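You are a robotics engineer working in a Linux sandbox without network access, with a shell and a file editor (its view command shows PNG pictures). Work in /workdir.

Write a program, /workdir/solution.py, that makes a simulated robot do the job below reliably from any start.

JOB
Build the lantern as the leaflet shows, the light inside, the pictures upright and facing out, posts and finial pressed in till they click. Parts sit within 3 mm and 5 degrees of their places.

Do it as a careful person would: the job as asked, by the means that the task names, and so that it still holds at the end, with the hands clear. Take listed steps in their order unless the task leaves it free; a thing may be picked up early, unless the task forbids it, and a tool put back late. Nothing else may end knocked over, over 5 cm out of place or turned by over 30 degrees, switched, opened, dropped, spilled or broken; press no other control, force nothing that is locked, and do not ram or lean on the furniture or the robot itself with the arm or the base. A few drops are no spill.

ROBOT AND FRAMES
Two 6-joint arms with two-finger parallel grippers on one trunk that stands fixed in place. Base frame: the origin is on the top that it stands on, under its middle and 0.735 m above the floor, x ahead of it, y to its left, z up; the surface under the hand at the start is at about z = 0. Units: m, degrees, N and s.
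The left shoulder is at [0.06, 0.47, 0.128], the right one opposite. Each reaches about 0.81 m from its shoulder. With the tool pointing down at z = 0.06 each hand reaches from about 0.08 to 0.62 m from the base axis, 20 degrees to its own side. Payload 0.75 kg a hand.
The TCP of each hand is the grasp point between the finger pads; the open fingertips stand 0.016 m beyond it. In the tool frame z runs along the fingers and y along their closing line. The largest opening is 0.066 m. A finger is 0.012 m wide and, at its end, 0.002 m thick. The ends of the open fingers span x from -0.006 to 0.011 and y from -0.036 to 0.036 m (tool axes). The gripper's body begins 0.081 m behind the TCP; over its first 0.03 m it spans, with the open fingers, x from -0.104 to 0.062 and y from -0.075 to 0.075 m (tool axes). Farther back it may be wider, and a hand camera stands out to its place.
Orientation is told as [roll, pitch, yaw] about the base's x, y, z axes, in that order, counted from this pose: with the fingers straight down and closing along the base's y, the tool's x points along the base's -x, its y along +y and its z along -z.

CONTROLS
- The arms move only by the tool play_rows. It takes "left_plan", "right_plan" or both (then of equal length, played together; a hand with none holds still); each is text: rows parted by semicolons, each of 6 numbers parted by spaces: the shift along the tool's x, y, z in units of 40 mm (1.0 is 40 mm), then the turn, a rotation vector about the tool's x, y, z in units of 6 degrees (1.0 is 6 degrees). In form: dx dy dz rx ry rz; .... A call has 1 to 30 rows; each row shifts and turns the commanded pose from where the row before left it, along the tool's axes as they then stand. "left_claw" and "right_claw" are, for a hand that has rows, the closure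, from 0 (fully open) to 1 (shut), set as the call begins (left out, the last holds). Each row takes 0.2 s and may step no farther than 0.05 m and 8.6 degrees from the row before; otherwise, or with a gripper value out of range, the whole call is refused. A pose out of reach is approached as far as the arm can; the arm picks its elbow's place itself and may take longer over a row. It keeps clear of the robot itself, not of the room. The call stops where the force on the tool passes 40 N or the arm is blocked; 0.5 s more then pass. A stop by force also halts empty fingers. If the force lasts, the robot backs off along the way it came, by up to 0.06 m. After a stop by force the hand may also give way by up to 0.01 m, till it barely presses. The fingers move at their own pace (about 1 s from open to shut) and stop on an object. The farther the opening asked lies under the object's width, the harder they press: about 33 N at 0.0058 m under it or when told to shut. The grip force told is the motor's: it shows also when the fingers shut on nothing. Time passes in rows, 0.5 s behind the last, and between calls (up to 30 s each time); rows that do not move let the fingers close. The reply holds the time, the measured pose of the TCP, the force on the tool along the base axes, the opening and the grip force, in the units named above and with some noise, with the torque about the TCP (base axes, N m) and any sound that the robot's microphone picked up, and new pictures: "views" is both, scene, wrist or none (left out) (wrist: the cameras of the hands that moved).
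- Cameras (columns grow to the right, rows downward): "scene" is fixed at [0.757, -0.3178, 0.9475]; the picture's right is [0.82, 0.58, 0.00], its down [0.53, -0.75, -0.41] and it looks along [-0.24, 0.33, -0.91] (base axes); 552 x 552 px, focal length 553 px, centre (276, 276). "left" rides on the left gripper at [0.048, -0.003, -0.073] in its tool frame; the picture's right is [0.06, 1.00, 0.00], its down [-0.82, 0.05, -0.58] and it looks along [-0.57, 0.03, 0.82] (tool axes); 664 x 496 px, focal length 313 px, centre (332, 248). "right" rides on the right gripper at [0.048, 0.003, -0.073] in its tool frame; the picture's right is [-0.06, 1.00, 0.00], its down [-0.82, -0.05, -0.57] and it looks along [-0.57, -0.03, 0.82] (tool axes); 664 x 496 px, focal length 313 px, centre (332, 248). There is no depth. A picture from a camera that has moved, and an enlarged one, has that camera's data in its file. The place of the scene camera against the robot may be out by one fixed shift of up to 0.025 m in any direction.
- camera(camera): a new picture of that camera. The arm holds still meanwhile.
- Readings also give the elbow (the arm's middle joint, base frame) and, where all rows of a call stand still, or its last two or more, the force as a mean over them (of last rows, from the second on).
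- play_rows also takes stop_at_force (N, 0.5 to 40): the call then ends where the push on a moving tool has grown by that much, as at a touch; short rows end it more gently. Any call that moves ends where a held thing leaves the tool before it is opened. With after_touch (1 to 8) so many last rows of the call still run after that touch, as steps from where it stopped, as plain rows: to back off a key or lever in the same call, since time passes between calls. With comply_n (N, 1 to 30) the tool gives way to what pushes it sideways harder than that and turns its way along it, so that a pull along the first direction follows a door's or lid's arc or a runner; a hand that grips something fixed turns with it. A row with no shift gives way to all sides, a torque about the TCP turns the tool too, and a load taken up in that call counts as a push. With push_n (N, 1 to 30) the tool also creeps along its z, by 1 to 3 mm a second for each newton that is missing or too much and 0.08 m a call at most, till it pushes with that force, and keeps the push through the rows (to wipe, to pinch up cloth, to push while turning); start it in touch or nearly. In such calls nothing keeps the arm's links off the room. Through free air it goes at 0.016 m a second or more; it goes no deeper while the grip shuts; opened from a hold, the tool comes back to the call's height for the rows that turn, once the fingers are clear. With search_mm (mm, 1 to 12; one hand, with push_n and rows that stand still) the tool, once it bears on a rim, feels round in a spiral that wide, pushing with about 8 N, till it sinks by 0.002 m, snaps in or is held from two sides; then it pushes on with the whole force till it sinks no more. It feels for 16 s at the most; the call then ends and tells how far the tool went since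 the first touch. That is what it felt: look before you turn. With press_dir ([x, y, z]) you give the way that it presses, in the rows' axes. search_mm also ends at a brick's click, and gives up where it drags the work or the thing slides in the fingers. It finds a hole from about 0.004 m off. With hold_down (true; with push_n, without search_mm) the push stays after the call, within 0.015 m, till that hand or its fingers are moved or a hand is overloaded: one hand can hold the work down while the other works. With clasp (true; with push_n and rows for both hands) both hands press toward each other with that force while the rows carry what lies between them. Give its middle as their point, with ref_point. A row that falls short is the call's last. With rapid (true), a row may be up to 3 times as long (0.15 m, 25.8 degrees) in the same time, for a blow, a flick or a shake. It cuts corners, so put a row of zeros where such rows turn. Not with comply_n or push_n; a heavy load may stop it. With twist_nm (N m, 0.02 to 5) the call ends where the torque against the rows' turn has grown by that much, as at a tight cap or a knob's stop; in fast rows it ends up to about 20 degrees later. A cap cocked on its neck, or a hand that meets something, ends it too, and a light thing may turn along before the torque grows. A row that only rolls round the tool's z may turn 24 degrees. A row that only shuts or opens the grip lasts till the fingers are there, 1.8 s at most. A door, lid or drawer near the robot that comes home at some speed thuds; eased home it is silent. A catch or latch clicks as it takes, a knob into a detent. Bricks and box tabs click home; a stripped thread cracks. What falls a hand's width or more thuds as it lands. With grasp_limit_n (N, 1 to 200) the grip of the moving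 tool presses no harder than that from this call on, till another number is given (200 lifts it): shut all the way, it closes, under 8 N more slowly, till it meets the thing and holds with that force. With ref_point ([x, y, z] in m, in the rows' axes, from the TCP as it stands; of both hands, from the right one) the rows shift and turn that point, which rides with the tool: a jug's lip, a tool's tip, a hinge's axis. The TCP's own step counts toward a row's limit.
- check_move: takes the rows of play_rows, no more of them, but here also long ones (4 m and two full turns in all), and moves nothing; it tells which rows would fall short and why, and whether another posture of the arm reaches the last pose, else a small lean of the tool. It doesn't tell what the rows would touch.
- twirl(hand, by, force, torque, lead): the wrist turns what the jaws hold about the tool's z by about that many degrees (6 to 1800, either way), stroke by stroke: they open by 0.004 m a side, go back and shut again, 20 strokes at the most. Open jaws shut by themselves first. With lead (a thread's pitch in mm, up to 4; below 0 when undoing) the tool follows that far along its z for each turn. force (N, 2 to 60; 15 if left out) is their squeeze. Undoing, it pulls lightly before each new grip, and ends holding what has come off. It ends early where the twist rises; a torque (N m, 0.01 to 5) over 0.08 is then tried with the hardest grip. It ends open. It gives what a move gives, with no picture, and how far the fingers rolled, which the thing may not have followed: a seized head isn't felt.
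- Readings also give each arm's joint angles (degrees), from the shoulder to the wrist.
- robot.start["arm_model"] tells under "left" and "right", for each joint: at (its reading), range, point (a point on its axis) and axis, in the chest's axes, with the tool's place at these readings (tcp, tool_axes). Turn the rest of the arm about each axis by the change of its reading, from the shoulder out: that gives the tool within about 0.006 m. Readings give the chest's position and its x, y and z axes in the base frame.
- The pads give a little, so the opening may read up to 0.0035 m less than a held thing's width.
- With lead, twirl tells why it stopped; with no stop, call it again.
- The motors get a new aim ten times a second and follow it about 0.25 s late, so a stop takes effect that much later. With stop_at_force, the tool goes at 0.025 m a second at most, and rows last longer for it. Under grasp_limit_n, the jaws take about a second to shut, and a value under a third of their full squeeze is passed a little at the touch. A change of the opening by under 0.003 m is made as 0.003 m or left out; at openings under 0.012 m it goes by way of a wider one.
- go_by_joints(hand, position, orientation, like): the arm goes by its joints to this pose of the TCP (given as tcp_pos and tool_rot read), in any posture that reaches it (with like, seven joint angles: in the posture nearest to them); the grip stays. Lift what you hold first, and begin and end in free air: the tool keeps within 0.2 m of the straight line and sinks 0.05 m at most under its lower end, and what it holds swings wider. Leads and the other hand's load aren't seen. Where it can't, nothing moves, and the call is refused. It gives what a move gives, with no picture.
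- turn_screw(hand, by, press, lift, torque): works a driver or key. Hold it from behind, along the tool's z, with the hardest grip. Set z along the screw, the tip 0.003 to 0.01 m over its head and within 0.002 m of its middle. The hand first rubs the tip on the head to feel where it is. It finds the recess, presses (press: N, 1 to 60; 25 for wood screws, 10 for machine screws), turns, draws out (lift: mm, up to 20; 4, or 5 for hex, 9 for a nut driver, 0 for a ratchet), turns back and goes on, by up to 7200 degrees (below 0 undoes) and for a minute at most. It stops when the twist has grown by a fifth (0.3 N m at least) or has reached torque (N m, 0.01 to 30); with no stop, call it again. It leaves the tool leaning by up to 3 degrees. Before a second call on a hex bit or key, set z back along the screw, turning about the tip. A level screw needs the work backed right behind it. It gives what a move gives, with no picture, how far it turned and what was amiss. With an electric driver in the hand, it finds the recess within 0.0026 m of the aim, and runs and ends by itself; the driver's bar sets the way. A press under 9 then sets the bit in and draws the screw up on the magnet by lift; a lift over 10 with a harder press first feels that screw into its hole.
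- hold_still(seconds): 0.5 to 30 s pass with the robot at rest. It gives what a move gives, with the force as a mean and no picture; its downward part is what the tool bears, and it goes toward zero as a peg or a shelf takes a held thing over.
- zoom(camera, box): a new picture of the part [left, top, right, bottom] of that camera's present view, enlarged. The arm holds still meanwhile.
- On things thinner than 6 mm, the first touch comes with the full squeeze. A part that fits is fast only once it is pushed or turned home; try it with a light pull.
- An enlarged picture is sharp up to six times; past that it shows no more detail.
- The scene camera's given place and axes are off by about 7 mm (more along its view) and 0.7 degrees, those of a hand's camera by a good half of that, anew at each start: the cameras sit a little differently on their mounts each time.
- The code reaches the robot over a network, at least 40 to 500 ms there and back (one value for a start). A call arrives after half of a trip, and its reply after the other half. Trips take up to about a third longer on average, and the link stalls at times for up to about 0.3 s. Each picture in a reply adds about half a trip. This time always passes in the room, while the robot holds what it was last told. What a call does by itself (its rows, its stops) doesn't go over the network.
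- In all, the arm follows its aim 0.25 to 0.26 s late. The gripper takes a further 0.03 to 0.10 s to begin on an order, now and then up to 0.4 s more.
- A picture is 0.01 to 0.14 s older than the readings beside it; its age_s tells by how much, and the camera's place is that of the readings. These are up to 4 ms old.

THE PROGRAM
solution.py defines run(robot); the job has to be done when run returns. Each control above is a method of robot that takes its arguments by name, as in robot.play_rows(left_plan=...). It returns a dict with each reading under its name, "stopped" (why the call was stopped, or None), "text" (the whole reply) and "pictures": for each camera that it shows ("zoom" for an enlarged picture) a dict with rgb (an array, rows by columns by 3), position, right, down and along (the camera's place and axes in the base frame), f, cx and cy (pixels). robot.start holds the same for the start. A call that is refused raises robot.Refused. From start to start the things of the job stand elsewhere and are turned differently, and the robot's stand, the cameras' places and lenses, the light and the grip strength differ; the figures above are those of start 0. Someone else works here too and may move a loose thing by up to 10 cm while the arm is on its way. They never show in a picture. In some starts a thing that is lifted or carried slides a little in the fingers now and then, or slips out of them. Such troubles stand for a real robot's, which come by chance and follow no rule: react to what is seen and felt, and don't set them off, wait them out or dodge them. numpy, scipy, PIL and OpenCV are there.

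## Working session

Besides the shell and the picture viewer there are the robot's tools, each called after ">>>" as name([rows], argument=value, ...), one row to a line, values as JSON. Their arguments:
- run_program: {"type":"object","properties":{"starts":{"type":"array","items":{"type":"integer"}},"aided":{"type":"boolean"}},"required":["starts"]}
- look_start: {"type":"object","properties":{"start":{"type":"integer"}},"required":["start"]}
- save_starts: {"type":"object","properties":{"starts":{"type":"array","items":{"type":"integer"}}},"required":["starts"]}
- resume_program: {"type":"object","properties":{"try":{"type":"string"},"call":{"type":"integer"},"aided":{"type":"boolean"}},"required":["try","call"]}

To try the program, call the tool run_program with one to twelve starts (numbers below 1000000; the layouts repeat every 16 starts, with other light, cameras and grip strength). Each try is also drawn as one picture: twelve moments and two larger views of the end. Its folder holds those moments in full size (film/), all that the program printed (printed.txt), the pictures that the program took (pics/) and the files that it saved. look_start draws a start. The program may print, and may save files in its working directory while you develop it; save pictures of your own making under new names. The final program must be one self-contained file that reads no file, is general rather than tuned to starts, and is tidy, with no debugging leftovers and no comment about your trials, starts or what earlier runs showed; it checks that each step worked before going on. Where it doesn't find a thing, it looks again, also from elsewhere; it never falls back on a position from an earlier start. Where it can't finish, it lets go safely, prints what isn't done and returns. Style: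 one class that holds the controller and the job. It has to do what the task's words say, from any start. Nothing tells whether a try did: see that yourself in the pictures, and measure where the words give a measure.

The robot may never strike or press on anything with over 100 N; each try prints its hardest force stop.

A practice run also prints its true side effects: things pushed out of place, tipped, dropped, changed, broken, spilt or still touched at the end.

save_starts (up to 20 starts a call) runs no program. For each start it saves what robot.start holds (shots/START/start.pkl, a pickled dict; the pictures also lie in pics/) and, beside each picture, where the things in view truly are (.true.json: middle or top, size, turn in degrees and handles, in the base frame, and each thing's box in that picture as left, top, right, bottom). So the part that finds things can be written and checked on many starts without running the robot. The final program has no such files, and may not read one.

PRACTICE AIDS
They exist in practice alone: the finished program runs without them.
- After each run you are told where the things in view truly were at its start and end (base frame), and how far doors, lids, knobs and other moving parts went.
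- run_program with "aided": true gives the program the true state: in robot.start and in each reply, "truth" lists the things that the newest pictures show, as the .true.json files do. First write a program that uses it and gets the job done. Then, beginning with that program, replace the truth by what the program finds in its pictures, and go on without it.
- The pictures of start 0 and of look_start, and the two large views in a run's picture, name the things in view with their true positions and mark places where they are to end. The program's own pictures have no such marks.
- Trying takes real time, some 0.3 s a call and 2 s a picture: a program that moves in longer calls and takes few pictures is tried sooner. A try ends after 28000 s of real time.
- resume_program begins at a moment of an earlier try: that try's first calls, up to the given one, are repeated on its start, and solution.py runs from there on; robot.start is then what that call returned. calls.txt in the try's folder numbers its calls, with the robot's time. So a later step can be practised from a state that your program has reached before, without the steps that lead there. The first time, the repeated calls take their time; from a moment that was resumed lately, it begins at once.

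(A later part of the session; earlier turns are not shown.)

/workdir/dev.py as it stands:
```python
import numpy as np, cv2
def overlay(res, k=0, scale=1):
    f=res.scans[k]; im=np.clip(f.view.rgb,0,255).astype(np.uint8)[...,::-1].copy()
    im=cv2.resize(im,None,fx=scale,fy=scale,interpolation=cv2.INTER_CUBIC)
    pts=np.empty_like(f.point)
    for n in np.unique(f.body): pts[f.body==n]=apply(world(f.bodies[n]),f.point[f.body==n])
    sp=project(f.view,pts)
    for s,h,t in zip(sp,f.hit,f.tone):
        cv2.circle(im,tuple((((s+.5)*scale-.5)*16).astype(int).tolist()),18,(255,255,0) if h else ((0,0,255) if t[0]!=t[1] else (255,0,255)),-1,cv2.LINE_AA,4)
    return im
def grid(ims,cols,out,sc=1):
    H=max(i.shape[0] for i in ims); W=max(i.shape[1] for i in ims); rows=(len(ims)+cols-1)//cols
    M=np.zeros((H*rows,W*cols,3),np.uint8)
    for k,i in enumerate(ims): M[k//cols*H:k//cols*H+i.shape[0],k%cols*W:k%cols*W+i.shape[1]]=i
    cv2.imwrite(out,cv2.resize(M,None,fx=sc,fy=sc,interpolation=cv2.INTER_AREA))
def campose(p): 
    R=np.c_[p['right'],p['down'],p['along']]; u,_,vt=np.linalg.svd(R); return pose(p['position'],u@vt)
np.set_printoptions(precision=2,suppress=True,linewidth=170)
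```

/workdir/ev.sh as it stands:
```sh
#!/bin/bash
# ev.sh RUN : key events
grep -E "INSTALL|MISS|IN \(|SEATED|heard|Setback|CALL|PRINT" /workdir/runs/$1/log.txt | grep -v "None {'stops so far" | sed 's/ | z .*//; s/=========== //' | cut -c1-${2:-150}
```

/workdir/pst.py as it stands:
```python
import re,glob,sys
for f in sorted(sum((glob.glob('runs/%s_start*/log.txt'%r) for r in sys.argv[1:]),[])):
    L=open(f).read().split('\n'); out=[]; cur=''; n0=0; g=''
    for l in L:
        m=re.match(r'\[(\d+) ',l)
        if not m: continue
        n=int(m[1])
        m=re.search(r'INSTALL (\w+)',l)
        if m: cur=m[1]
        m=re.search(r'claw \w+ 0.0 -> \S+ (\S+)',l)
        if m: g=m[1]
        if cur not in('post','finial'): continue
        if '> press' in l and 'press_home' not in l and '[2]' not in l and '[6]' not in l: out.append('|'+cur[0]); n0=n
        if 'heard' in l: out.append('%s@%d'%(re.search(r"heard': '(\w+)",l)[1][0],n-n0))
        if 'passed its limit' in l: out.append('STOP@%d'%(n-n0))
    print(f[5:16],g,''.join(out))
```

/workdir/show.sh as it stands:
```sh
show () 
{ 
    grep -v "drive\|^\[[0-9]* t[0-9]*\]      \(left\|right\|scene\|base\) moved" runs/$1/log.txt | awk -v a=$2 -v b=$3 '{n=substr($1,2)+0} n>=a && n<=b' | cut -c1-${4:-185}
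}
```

```bash
cd /workdir && cp -r src src_028; python3 pst.py 028; ./ev.sh 028_start45 110 | head -24; . ./show.sh; show 028_start45 38 100 170 | grep -v "measure #\|glance" | head -60
```

```text
028_start17 33.1 |p|ps@2|p|ps@2|p|ps@3|p|ps@3|f|fs@2
028_start32 33.2 |ps@5|ps@3|ps@4|ps@5|f|fs@2
028_start35 33.4 |p|ps@2|p|ps@3|p|ps@2|p|ps@3|f|fs@3
028_start36 33.3 |ps@1|ps@4|ps@3|ps@2|fs@2
028_start39 33.1 |ps@3|ps@3|ps@3|ps@2|f|fs@3
028_start40 32.5 |ps@2|ps@4|ps@3|ps@2|fs@3
028_start41 32.6 |p|ps@2|p|ps@2|p|ps@2|p|ps@3|fs@3
028_start42 33.3 |ps@1|ps@4|ps@5|ps@1|fs@3
028_start43 33.2 |p|ps@2|p|ps@3|p|ps@2|p|ps@2|fs@2
028_start44 33.6 |ps@3|ps@2|ps@5|ps@3|f|fs@2
028_start45 32.7 
028_start46 32.8 |ps@4|ps@5|ps@1|ps@4|f|fs@3
[43 t59] INSTALL puck [-0.0 -0.0 -10.0
[125 t217]    MISS (-0.7 -1.1 1.5 | -0.5 -0.1 0.2)
[129 t222]    MISS (0.0 -0.9 0.0 | -0.0 -0.1 0.1)
[135 t230]    IN (-0.7 0.5 6.9 | 0.6 0.4 -0.6)
[140 t234]    IN (-0.2 0.8 6.8 | 1.0 0.3 -1.0)
[145 t237]    IN (0.0 1.1 7.0 | 1.3 -0.1 -1.2)
[150 t240]    IN (-0.1 1.0 6.7 | 1.8 -0.2 -1.3)
[150 t240] PRINT Setback: the puck caught on the rim.
[155 t249] INSTALL puck [-0.0 -0.0 -10.0
[166 t263]    MISS (-0.1 0.9 -0.2 | -0.7 -0.5 -0.2)
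[170 t268]    MISS (0.5 -1.3 1.0 | -0.6 -0.1 0.0)
[174 t272]    MISS (-0.1 -0.2 0.3 | -0.0 -0.1 0.2)
[180 t280]    IN (-0.4 -0.8 7.4 | 0.3 0.5 -0.5)
[185 t284]    IN (0.5 0.2 7.3 | 0.7 0.5 -0.9)
[190 t288]    IN (-0.7 0.6 6.8 | 1.0 0.6 -1.2)
[195 t292]    IN (-0.1 1.4 6.8 | 1.5 0.3 -1.4)
[195 t292] PRINT Setback: the puck caught on the rim.
[200 t300] INSTALL puck [-0.0 -0.0 -10.0
[212 t326]    MISS (-1.2 -1.3 2.9 | -0.0 0.3 0.1)
[216 t330]    MISS (-0.1 -0.1 -0.2 | -0.0 0.0 -0.1)
[222 t337]    IN (-1.7 0.1 7.8 | 0.3 1.6 -0.3)
[222 t337] PRINT Setback: the puck caught on the rim.
[227 t346] INSTALL puck [-0.0 -0.0 -10.0
[238 t361]    MISS (-1.4 0.1 1.6 | 0.5 0.9 0.2)
[38 t53] recognise #9 roof 2 [ 0.37 -0.22  0.02] 0.93 [373.4 -217.9 11.3 | z -0.00 -0.00 1.00 y -0.17 0.98 -0.00]
[38 t53] > study finial
[38 t53] > watch left [526.8 111.8  21.3]
[38 t53] > travel left [533.1 266.2 122.4 | z -0.00 -0.74 -0.67 y 1.00 -0.00 0.00]
[43 t59] recognise #11 finial 2 [0.53 0.11 0.02] 0.94 [517.3 109.9 20.5 | z 0.98 0.21 0.01 y -0.21 0.96 -0.16]
[43 t59] CHECKPOINT puck 43
[43 t59] =========== INSTALL puck [-0.0 -0.0 -10.0 | z 0.00 0.00 1.00 y 0.00 1.00 0.00]
[43 t59]   plan puck right 1.9 
[43 t59] > take right puck [-9.4 -2.5 26.8 | z 0.55 0.15 -0.82 y 0.26 -0.97 0.00]
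[43 t59] > reach_for right puck [-9.4 -2.5 26.8 | z 0.55 0.15 -0.82 y 0.26 -0.97 0.00]
[43 t59] > travel right [552.4 -83.5 72.1 | z 0.52 0.15 -0.84 y 0.26 -0.97 -0.02] right_claw=0.09091
[47 t82]      puck moved (0.1 -0.1 -1.9 | -0.4 -1.3 0.0) sd (0.3 0.5 0.4 | 1.4 1.0 0.1) sup 0.88/103 [581.7 -74.7 9.5 | z 0.02 -0.00 1.00 y 0.00 1.00 0.00]
[47 t82] > glide right [565.4 -79.4 48.2 | z 0.54 0.15 -0.83 y 0.26 -0.97 -0.01]
[50 t84]      puck moved (0.1 -0.0 0.0 | 0.2 -0.3 -0.0) sd (0.3 0.3 0.3 | 0.8 0.8 0.0) sup 0.87/117 [581.8 -74.8 9.6 | z 0.01 -0.00 1.00 y 0.00 1.00 0.00]
[50 t84] > glide right [572.7 -77.4 36.5 | z 0.54 0.15 -0.83 y 0.26 -0.97 -0.01]
[53 t89]   claw right 0.0 -> 42.2 32.8
[53 t89] > glide right [572.5 -76.3 71.4 | z 0.55 0.15 -0.82 y 0.26 -0.97 -0.01] step=0.008
[56 t91]      puck moved (0.2 -2.1 -0.5 | -3.0 -1.6 -2.1) sd (0.2 0.2 0.4 | 0.5 1.0 0.4) sup 0.89/131 [580.2 -71.0 39.8 | z 0.03 0.07 1.00 y -0.00 1.00 -0.07]
[56 t91]   plan puck right 3.5 relay
[56 t91] > lay_down right [419.2 -325.0 13.0 | z 0.00 0.00 1.00 y -0.87 0.50 0.00]
[56 t91] > travel right [420.2 -335.9 73.7 | z 0.11 0.59 -0.80 y 0.96 -0.26 -0.06]
[61 t117]      puck moved (-0.1 -0.2 -0.1 | 0.0 0.1 0.0) sd (0.2 0.2 0.4 | 0.5 0.9 0.4) sup 0.99/126 [422.2 -326.8 47.2 | z -0.01 0.01 1.00 y -0.86 0.51 -0.01]
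[61 t117] > glide right [420.4 -335.9 48.7 | z 0.11 0.59 -0.80 y 0.96 -0.26 -0.06] 0.012 free=True
[64 t119]      puck moved (0.0 -0.1 0.1 | 0.3 0.3 0.2) sd (0.2 0.2 0.3 | 0.5 0.8 0.4) sup 0.96/123 [418.8 -324.3 22.9 | z 0.01 -0.01 1.00 y -0.86 0.50 0.01]
[64 t119] > glide right [420.3 -335.8 38.8 | z 0.11 0.59 -0.80 y 0.96 -0.26 -0.06] 0.004 free=False
[65 t122] > let_go right board
[67 t124]   claw right 56.0 -> 56.1 0.2
[67 t124] > glide right [415.1 -358.8 70.4 | z 0.10 0.59 -0.80 y 0.97 -0.25 -0.06]
[72 t126]   plan puck right 1.0 
[72 t126] > take right puck [5.5 0.0 30.2 | z -0.17 -0.00 -0.98 y 0.00 1.00 0.00]
[72 t126] > reach_for right puck [5.5 0.0 30.2 | z -0.17 -0.00 -0.98 y 0.00 1.00 0.00]
[72 t126] > travel right [425.0 -313.6 82.0 | z -0.10 -0.15 -0.98 y -0.87 0.50 0.01] right_claw=0.09091
[76 t140]      puck moved (-1.5 0.8 -2.2 | -0.9 -0.8 0.0) sd (0.6 0.6 0.5 | 1.7 1.7 0.0) sup 0.94/71 [416.6 -323.6 10.3 | z -0.00 0.02 1.00 y -0.87 0.50 -0.01]
[76 t140] > glide right [420.6 -316.2 54.2 | z -0.08 -0.17 -0.98 y -0.87 0.50 -0.01]
[79 t143]      puck moved (-0.0 0.0 -0.3 | -0.1 0.1 -0.0) sd (0.3 0.3 0.3 | 0.8 0.8 0.0) sup 0.92/89 [416.6 -323.6 9.9 | z -0.00 0.02 1.00 y -0.87 0.50 -0.01]
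[79 t143] > glide right [419.3 -318.3 40.1 | z -0.08 -0.17 -0.98 y -0.87 0.50 -0.01]
[82 t148]   claw right 0.0 -> 42.5 33.4
[82 t148] > glide right [420.5 -317.5 74.4 | z -0.08 -0.16 -0.98 y -0.86 0.50 -0.01] step=0.008
[85 t151]      puck moved (-0.4 -2.0 -0.3 | -3.8 -0.1 -0.6) sd (0.4 0.3 0.3 | 0.7 0.9 0.1) sup 0.90/88 [418.3 -323.9 45.1 | z 0.05 -0.02 1.00 y -0.86 0.50 0.05]
[85 t151]   plan puck right 3.5 relay
[85 t151] > lay_down right [419.2 -325.0 13.0 | z 0.00 0.00 1.00 y -0.13 0.99 0.00]
[85 t151] > travel right [425.0 -320.2 77.1 | z -0.16 -0.09 -0.98 y -0.13 0.99 -0.07]
[88 t163]      puck moved (-0.5 -0.4 0.5 | 0.1 -0.9 0.1) sd (0.4 0.2 0.3 | 0.7 1.0 0.1) sup 0.90/86 [420.6 -321.6 48.0 | z -0.02 -0.01 1.00 y -0.13 0.99 0.00]
[88 t163] > glide right [425.1 -319.8 52.6 | z -0.17 -0.09 -0.98 y -0.13 0.99 -0.07] 0.012 free=True
[91 t165]      puck moved (-0.2 -0.2 0.2 | 0.4 -0.7 0.1) sd (0.3 0.2 0.3 | 0.7 0.8 0.1) sup 0.90/86 [418.8 -324.7 23.3 | z -0.02 0.01 1.00 y -0.13 0.99 -0.01]
[91 t165] > glide right [425.2 -319.8 42.7 | z -0.18 -0.09 -0.98 y -0.13 0.99 -0.06] 0.004 free=False
[92 t168] > let_go right board
[94 t170]   claw right 56.0 -> 55.4 0.1
[94 t170] > glide right [432.0 -317.4 81.5 | z -0.19 -0.09 -0.98 y -0.13 0.99 -0.06]
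[99 t172]   plan puck right 1.0 
[99 t172] > take right puck [5.5 0.0 30.2 | z -0.17 -0.00 -0.98 y 0.00 1.00 0.00]
[99 t172] > reach_for right puck [5.5 0.0 30.2 | z -0.17 -0.00 -0.98 y 0.00 1.00 0.00]
[99 t172] > travel right [431.3 -324.2 82.1 | z -0.18 -0.02 -0.98 y -0.13 0.99 0.00] right_claw=0.09091
```

```bash
cd /workdir && . ./show.sh; show 028_start45 100 152 190 | grep -v "glance" | head -50; ls runs/028_start45/ov | sed -n '50,70p' | tr '\n' ' '
```

```text
[102 t181] measure #22 right:0.90/297 scene:0.95/220 lantern 0.00/0
[102 t181]      puck moved (-0.8 -0.6 -1.9 | 0.3 -0.2 -0.0) sd (0.6 0.5 0.5 | 1.6 1.6 0.0) sup 1.00/70 [417.9 -326.3 10.6 | z -0.00 -0.01 1.00 y -0.13 0.99 0.01]
[102 t181] > glide right [425.8 -325.5 54.6 | z -0.17 -0.02 -0.99 y -0.13 0.99 0.01]
[105 t183] measure #23 right:0.94/286 scene:0.95/227 lantern 0.00/0
[105 t183]      puck moved (0.0 -0.1 -0.1 | -0.0 -0.1 -0.0) sd (0.3 0.3 0.3 | 0.8 0.8 0.0) sup 0.93/89 [417.9 -326.4 10.4 | z -0.00 -0.01 1.00 y -0.13 0.99 0.00]
[105 t183] > glide right [423.3 -325.8 40.7 | z -0.17 -0.02 -0.99 y -0.13 0.99 0.00]
[106 t186] > glide right [423.3 -325.8 40.7 | z -0.17 -0.02 -0.99 y -0.13 0.99 0.00]
[107 t187] > glide right [423.3 -325.8 40.7 | z -0.17 -0.02 -0.99 y -0.13 0.99 0.00]
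[110 t192]   claw right 0.0 -> 42.2 32.7
[110 t192] > glide right [423.0 -326.1 75.3 | z -0.17 -0.02 -0.99 y -0.13 0.99 0.01] step=0.008
[113 t194] measure #24 right:0.89/225 scene:0.95/211 lantern 0.00/0
[113 t194]      puck moved (-0.2 -1.8 0.4 | -3.5 -1.3 -0.6) sd (0.3 0.3 0.3 | 0.7 0.9 0.1) sup 0.79/86 [418.2 -327.9 45.3 | z -0.02 -0.07 1.00 y -0.13 0.99 0.07]
[113 t194]   plan puck right 1.6 
[113 t194] > carry right [-0.0 -0.0 -10.0 | z 0.00 -0.00 1.00 y 0.38 -0.92 0.00]
[113 t194] > watch left [470.5 -64.8  29. ] [[466.7 -70.4 83.0 | z 0.16 0.13 -0.98 y 0.38 -0.92 -0.06],[466.7 -70.4 59.0 | z 0.16 0.13 -0.98 y 0.38 -0.92 -0.06],[460.3 -75.6 98.1 | z 0.16 0.
[113 t194] > travel left [417.8 156.0 164.0 | z 0.19 -0.72 -0.67 y 0.97 0.26 0.00]
[116 t202] measure #25 left:0.88/227 lantern 0.90/31
[116 t202] > travel right [466.7 -70.4 83.0 | z 0.16 0.13 -0.98 y 0.38 -0.92 -0.06]
[121 t212]    WIDE puck 2 0.71
[121 t212] measure #26 left:0.91/421 right:0.82/287 scene:0.95/212 lantern 0.95/331
[121 t212]      puck moved (0.9 -1.9 -1.8 | 4.9 1.9 0.9) sd (0.1 0.2 0.2 | 0.4 0.4 0.1) sup 0.77/175 [477.1 -61.5 59.0 | z -0.01 -0.10 1.00 y 0.38 -0.92 -0.09]
[121 t212]    carry (-8.0 -0.7 40.0 | -4.9 2.5 -0.1)
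[121 t212] > enter right [[0.0 0.0 4.0 | z 0.00 -0.00 1.00 y 0.38 -0.92 0.00],[0.0 0.0 2.0 | z 0.00 -0.00 1.00 y 0.38 -0.92 0.00],[0.0 0.0 0.0 | z 0.00 -0.00 1.00 y 0.38 -0.92 0.00],[0.0 0.0
[121 t212] > land right [466.3 -69.9 61.5 | z 0.16 0.04 -0.99 y 0.38 -0.93 0.03]
[125 t217] measure #27 left:0.87/391 right:0.88/304 scene:0.95/225 lantern 0.95/362
[125 t217]      puck moved (0.0 -0.1 0.2 | 0.5 -0.2 0.1) sd (0.1 0.2 0.2 | 0.4 0.4 0.1) sup 0.82/175 [470.2 -63.9 34.5 | z 0.01 -0.01 1.00 y 0.38 -0.92 -0.01]
[125 t217]    MISS (-0.7 -1.1 1.5 | -0.5 -0.1 0.2)
[125 t217] > land right [466.1 -69.8 61.7 | z 0.17 0.03 -0.99 y 0.38 -0.93 0.04]
[129 t222] measure #28 left:0.87/385 right:0.88/306 scene:0.94/224 lantern 0.93/363
[129 t222]      puck moved (0.0 -0.1 0.0 | 0.2 0.1 0.0) sd (0.1 0.2 0.2 | 0.4 0.4 0.1) sup 0.84/176 [469.7 -64.4 33.0 | z 0.00 0.00 1.00 y 0.38 -0.92 -0.00]
[129 t222]    MISS (0.0 -0.9 0.0 | -0.0 -0.1 0.1)
[129 t222] > land right [466.1 -69.8 61.8 | z 0.17 0.03 -0.99 y 0.38 -0.93 0.04] [[466.1 -69.8 59.8 | z 0.17 0.03 -0.99 y 0.38 -0.93 0.04],[466.1 -69.8 57.8 | z 0.17 0.03 -0.99 y 0.38 -0.93 
[130 t228] > press right [2]
[135 t230] measure #29 left:0.85/376 right:0.91/302 scene:0.90/241 lantern 0.90/395
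[135 t230]      puck moved (-0.2 0.0 1.2 | -0.6 0.1 -0.1) sd (0.1 0.2 0.2 | 0.6 0.4 0.1) sup 0.82/148 [470.9 -65.4 26.0 | z -0.01 0.01 1.00 y 0.37 -0.93 0.01]
[135 t230]    IN (-0.7 0.5 6.9 | 0.6 0.4 -0.6)
[135 t230] > press right [6]
[140 t234] measure #30 left:0.86/379 right:0.92/305 scene:0.92/248 lantern 0.91/416
[140 t234]      puck moved (-0.0 0.1 0.1 | -0.3 -0.0 -0.1) sd (0.1 0.2 0.2 | 0.6 0.4 0.1) sup 0.83/149 [470.6 -65.8 25.8 | z -0.01 0.01 1.00 y 0.36 -0.93 0.02]
[140 t234]    IN (-0.2 0.8 6.8 | 1.0 0.3 -1.0)
[140 t234] > press right [12]
[145 t237] measure #31 left:0.88/390 right:0.91/302 scene:0.92/255 lantern 0.92/423
[145 t237]      puck moved (-0.1 0.1 0.0 | -0.3 -0.2 -0.1) sd (0.1 0.2 0.2 | 0.6 0.4 0.1) sup 0.83/147 [470.2 -66.4 26.0 | z -0.01 0.02 1.00 y 0.36 -0.93 0.02]
[145 t237]    IN (0.0 1.1 7.0 | 1.3 -0.1 -1.2)
[145 t237] > press right [18]
[150 t240] measure #32 left:0.87/372 right:0.93/302 scene:0.93/245 lantern 0.93/411
[150 t240]      puck moved (0.1 0.1 -0.1 | -0.4 -0.1 -0.1) sd (0.2 0.2 0.2 | 0.6 0.5 0.1) sup 0.83/142 [470.2 -66.3 25.7 | z -0.01 0.03 1.00 y 0.36 -0.93 0.03]
[150 t240]    IN (-0.1 1.0 6.7 | 1.8 -0.2 -1.3)
[150 t240] PRINT Setback: the puck caught on the rim.
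[150 t240] > recover
028_2_scene_m.jpg 029_0_left_m.jpg 029_1_right_m.jpg 029_2_scene_m.jpg 030_0_left_m.jpg 030_1_right_m.jpg 030_2_scene_m.jpg 031_0_left_m.jpg 031_1_right_m.jpg 031_2_scene_m.jpg 032_0_left_m.jpg 032_1_right_m.jpg 032_2_scene_m.jpg 033_0_left_m.jpg 034_0_left_m.jpg 034_1_right_m.jpg 034_2_scene_m.jpg 035_0_left_m.jpg 035_1_right_m.jpg 035_2_scene_m.jpg 036_0_left_m.jpg 
```

```bash
cd /workdir && python3 - <<'E'
import cv2,numpy as np
ims=[]
for n in ('028','030'):
    a=cv2.imread('runs/028_start45/ov/%s_0_left_m.jpg'%n); b=cv2.imread('runs/028_start45/ov/%s_1_right_m.jpg'%n)
    ims.append(np.hstack([a,b[:a.shape[0]]]))
cv2.imwrite('v/a.jpg',np.vstack(ims))
E
```

```text
(no output)
```

View /workdir/v/a.jpg

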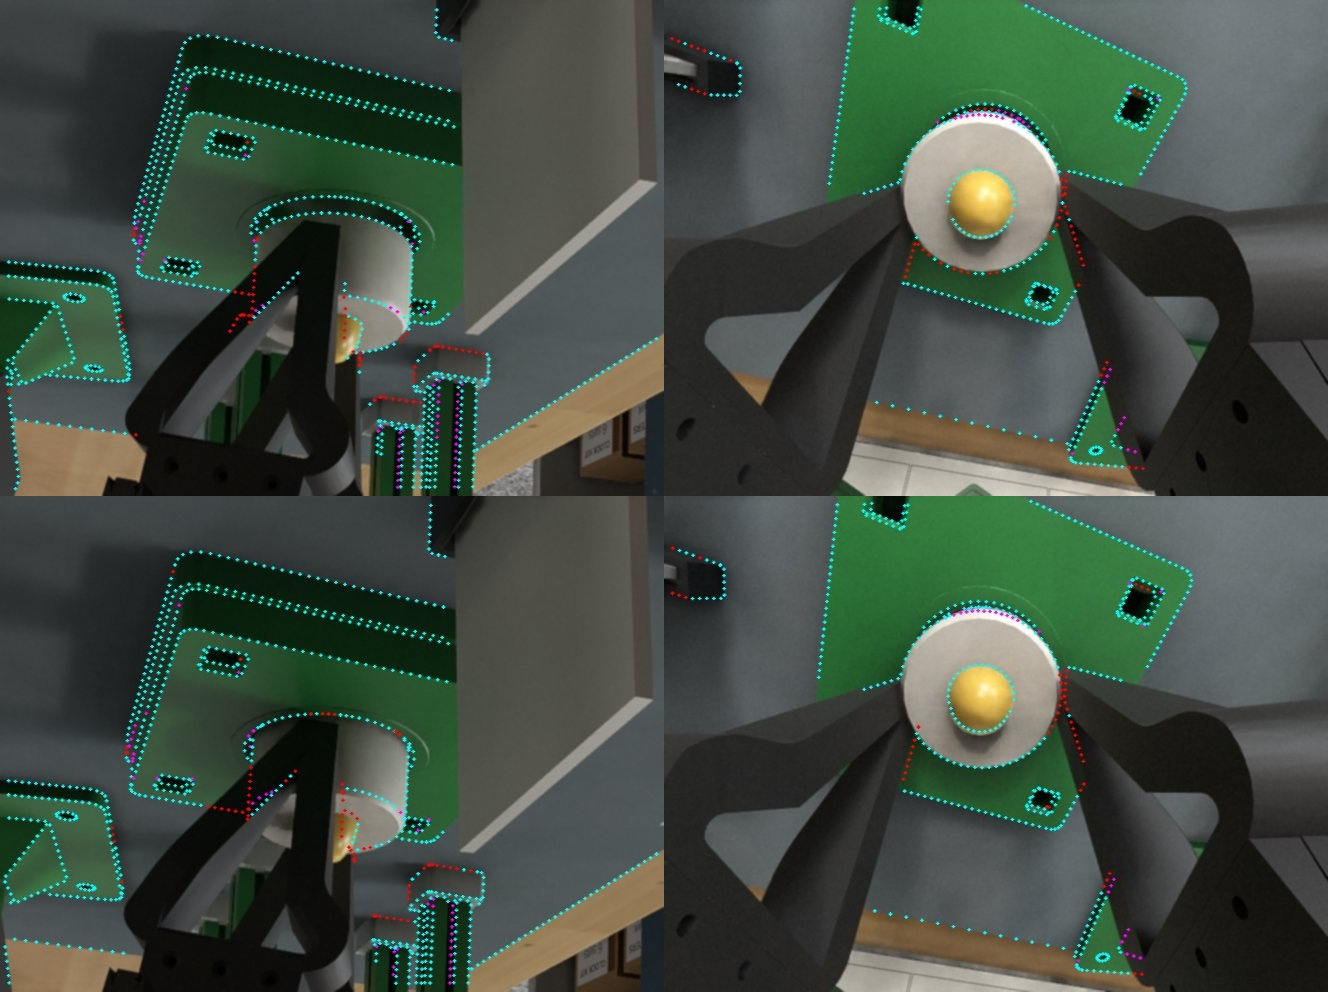

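```bash
cd /workdir && cp zexp_full.py zexp.py && ls && wc -l src/*.py && cat build.sh
```

```text
G.json
__pycache__
ba.py
build.sh
c_parts_dev.py
dev.py
drift.py
e1.py
e2.py
ev.sh
exp_head.py
fin.py
geofit.py
kin.py
mont.py
off.py
picof.py
pics
pst.py
runs
shots
show.sh
solution.py
src
src_024
src_025
src_026
src_028
start0
sub.py
t1.py
t10.py
t11.py
t12.py
t13.py
t2.py
t3.py
t4.py
t5.py
t6.py
t7.py
t8.py
t9.py
tools_m.py
v
zdev.py
zexp.py
zexp_full.py
    98 src/a_head.py
    78 src/b_mesh.py
   253 src/c_parts.py
   327 src/d_vision.py
   157 src/e_arm.py
   298 src/f_robot.py
   298 src/g_sight.py
   376 src/h_hand.py
   128 src/j_job.py
  2013 total
#!/bin/bash
cd /workdir; cat src/*.py > solution.py
if [ "$1" = dev ]; then python3 - <<'P'
s=open('zdev.py').read().replace("exec(open('/workdir/zexp.py').read())",open('zexp.py').read()).replace("exec(open('/workdir/dev.py').read())",open('dev.py').read())
open('solution.py','a').write(s)
P
fi
python3 -m py_compile solution.py && wc -l solution.py
```

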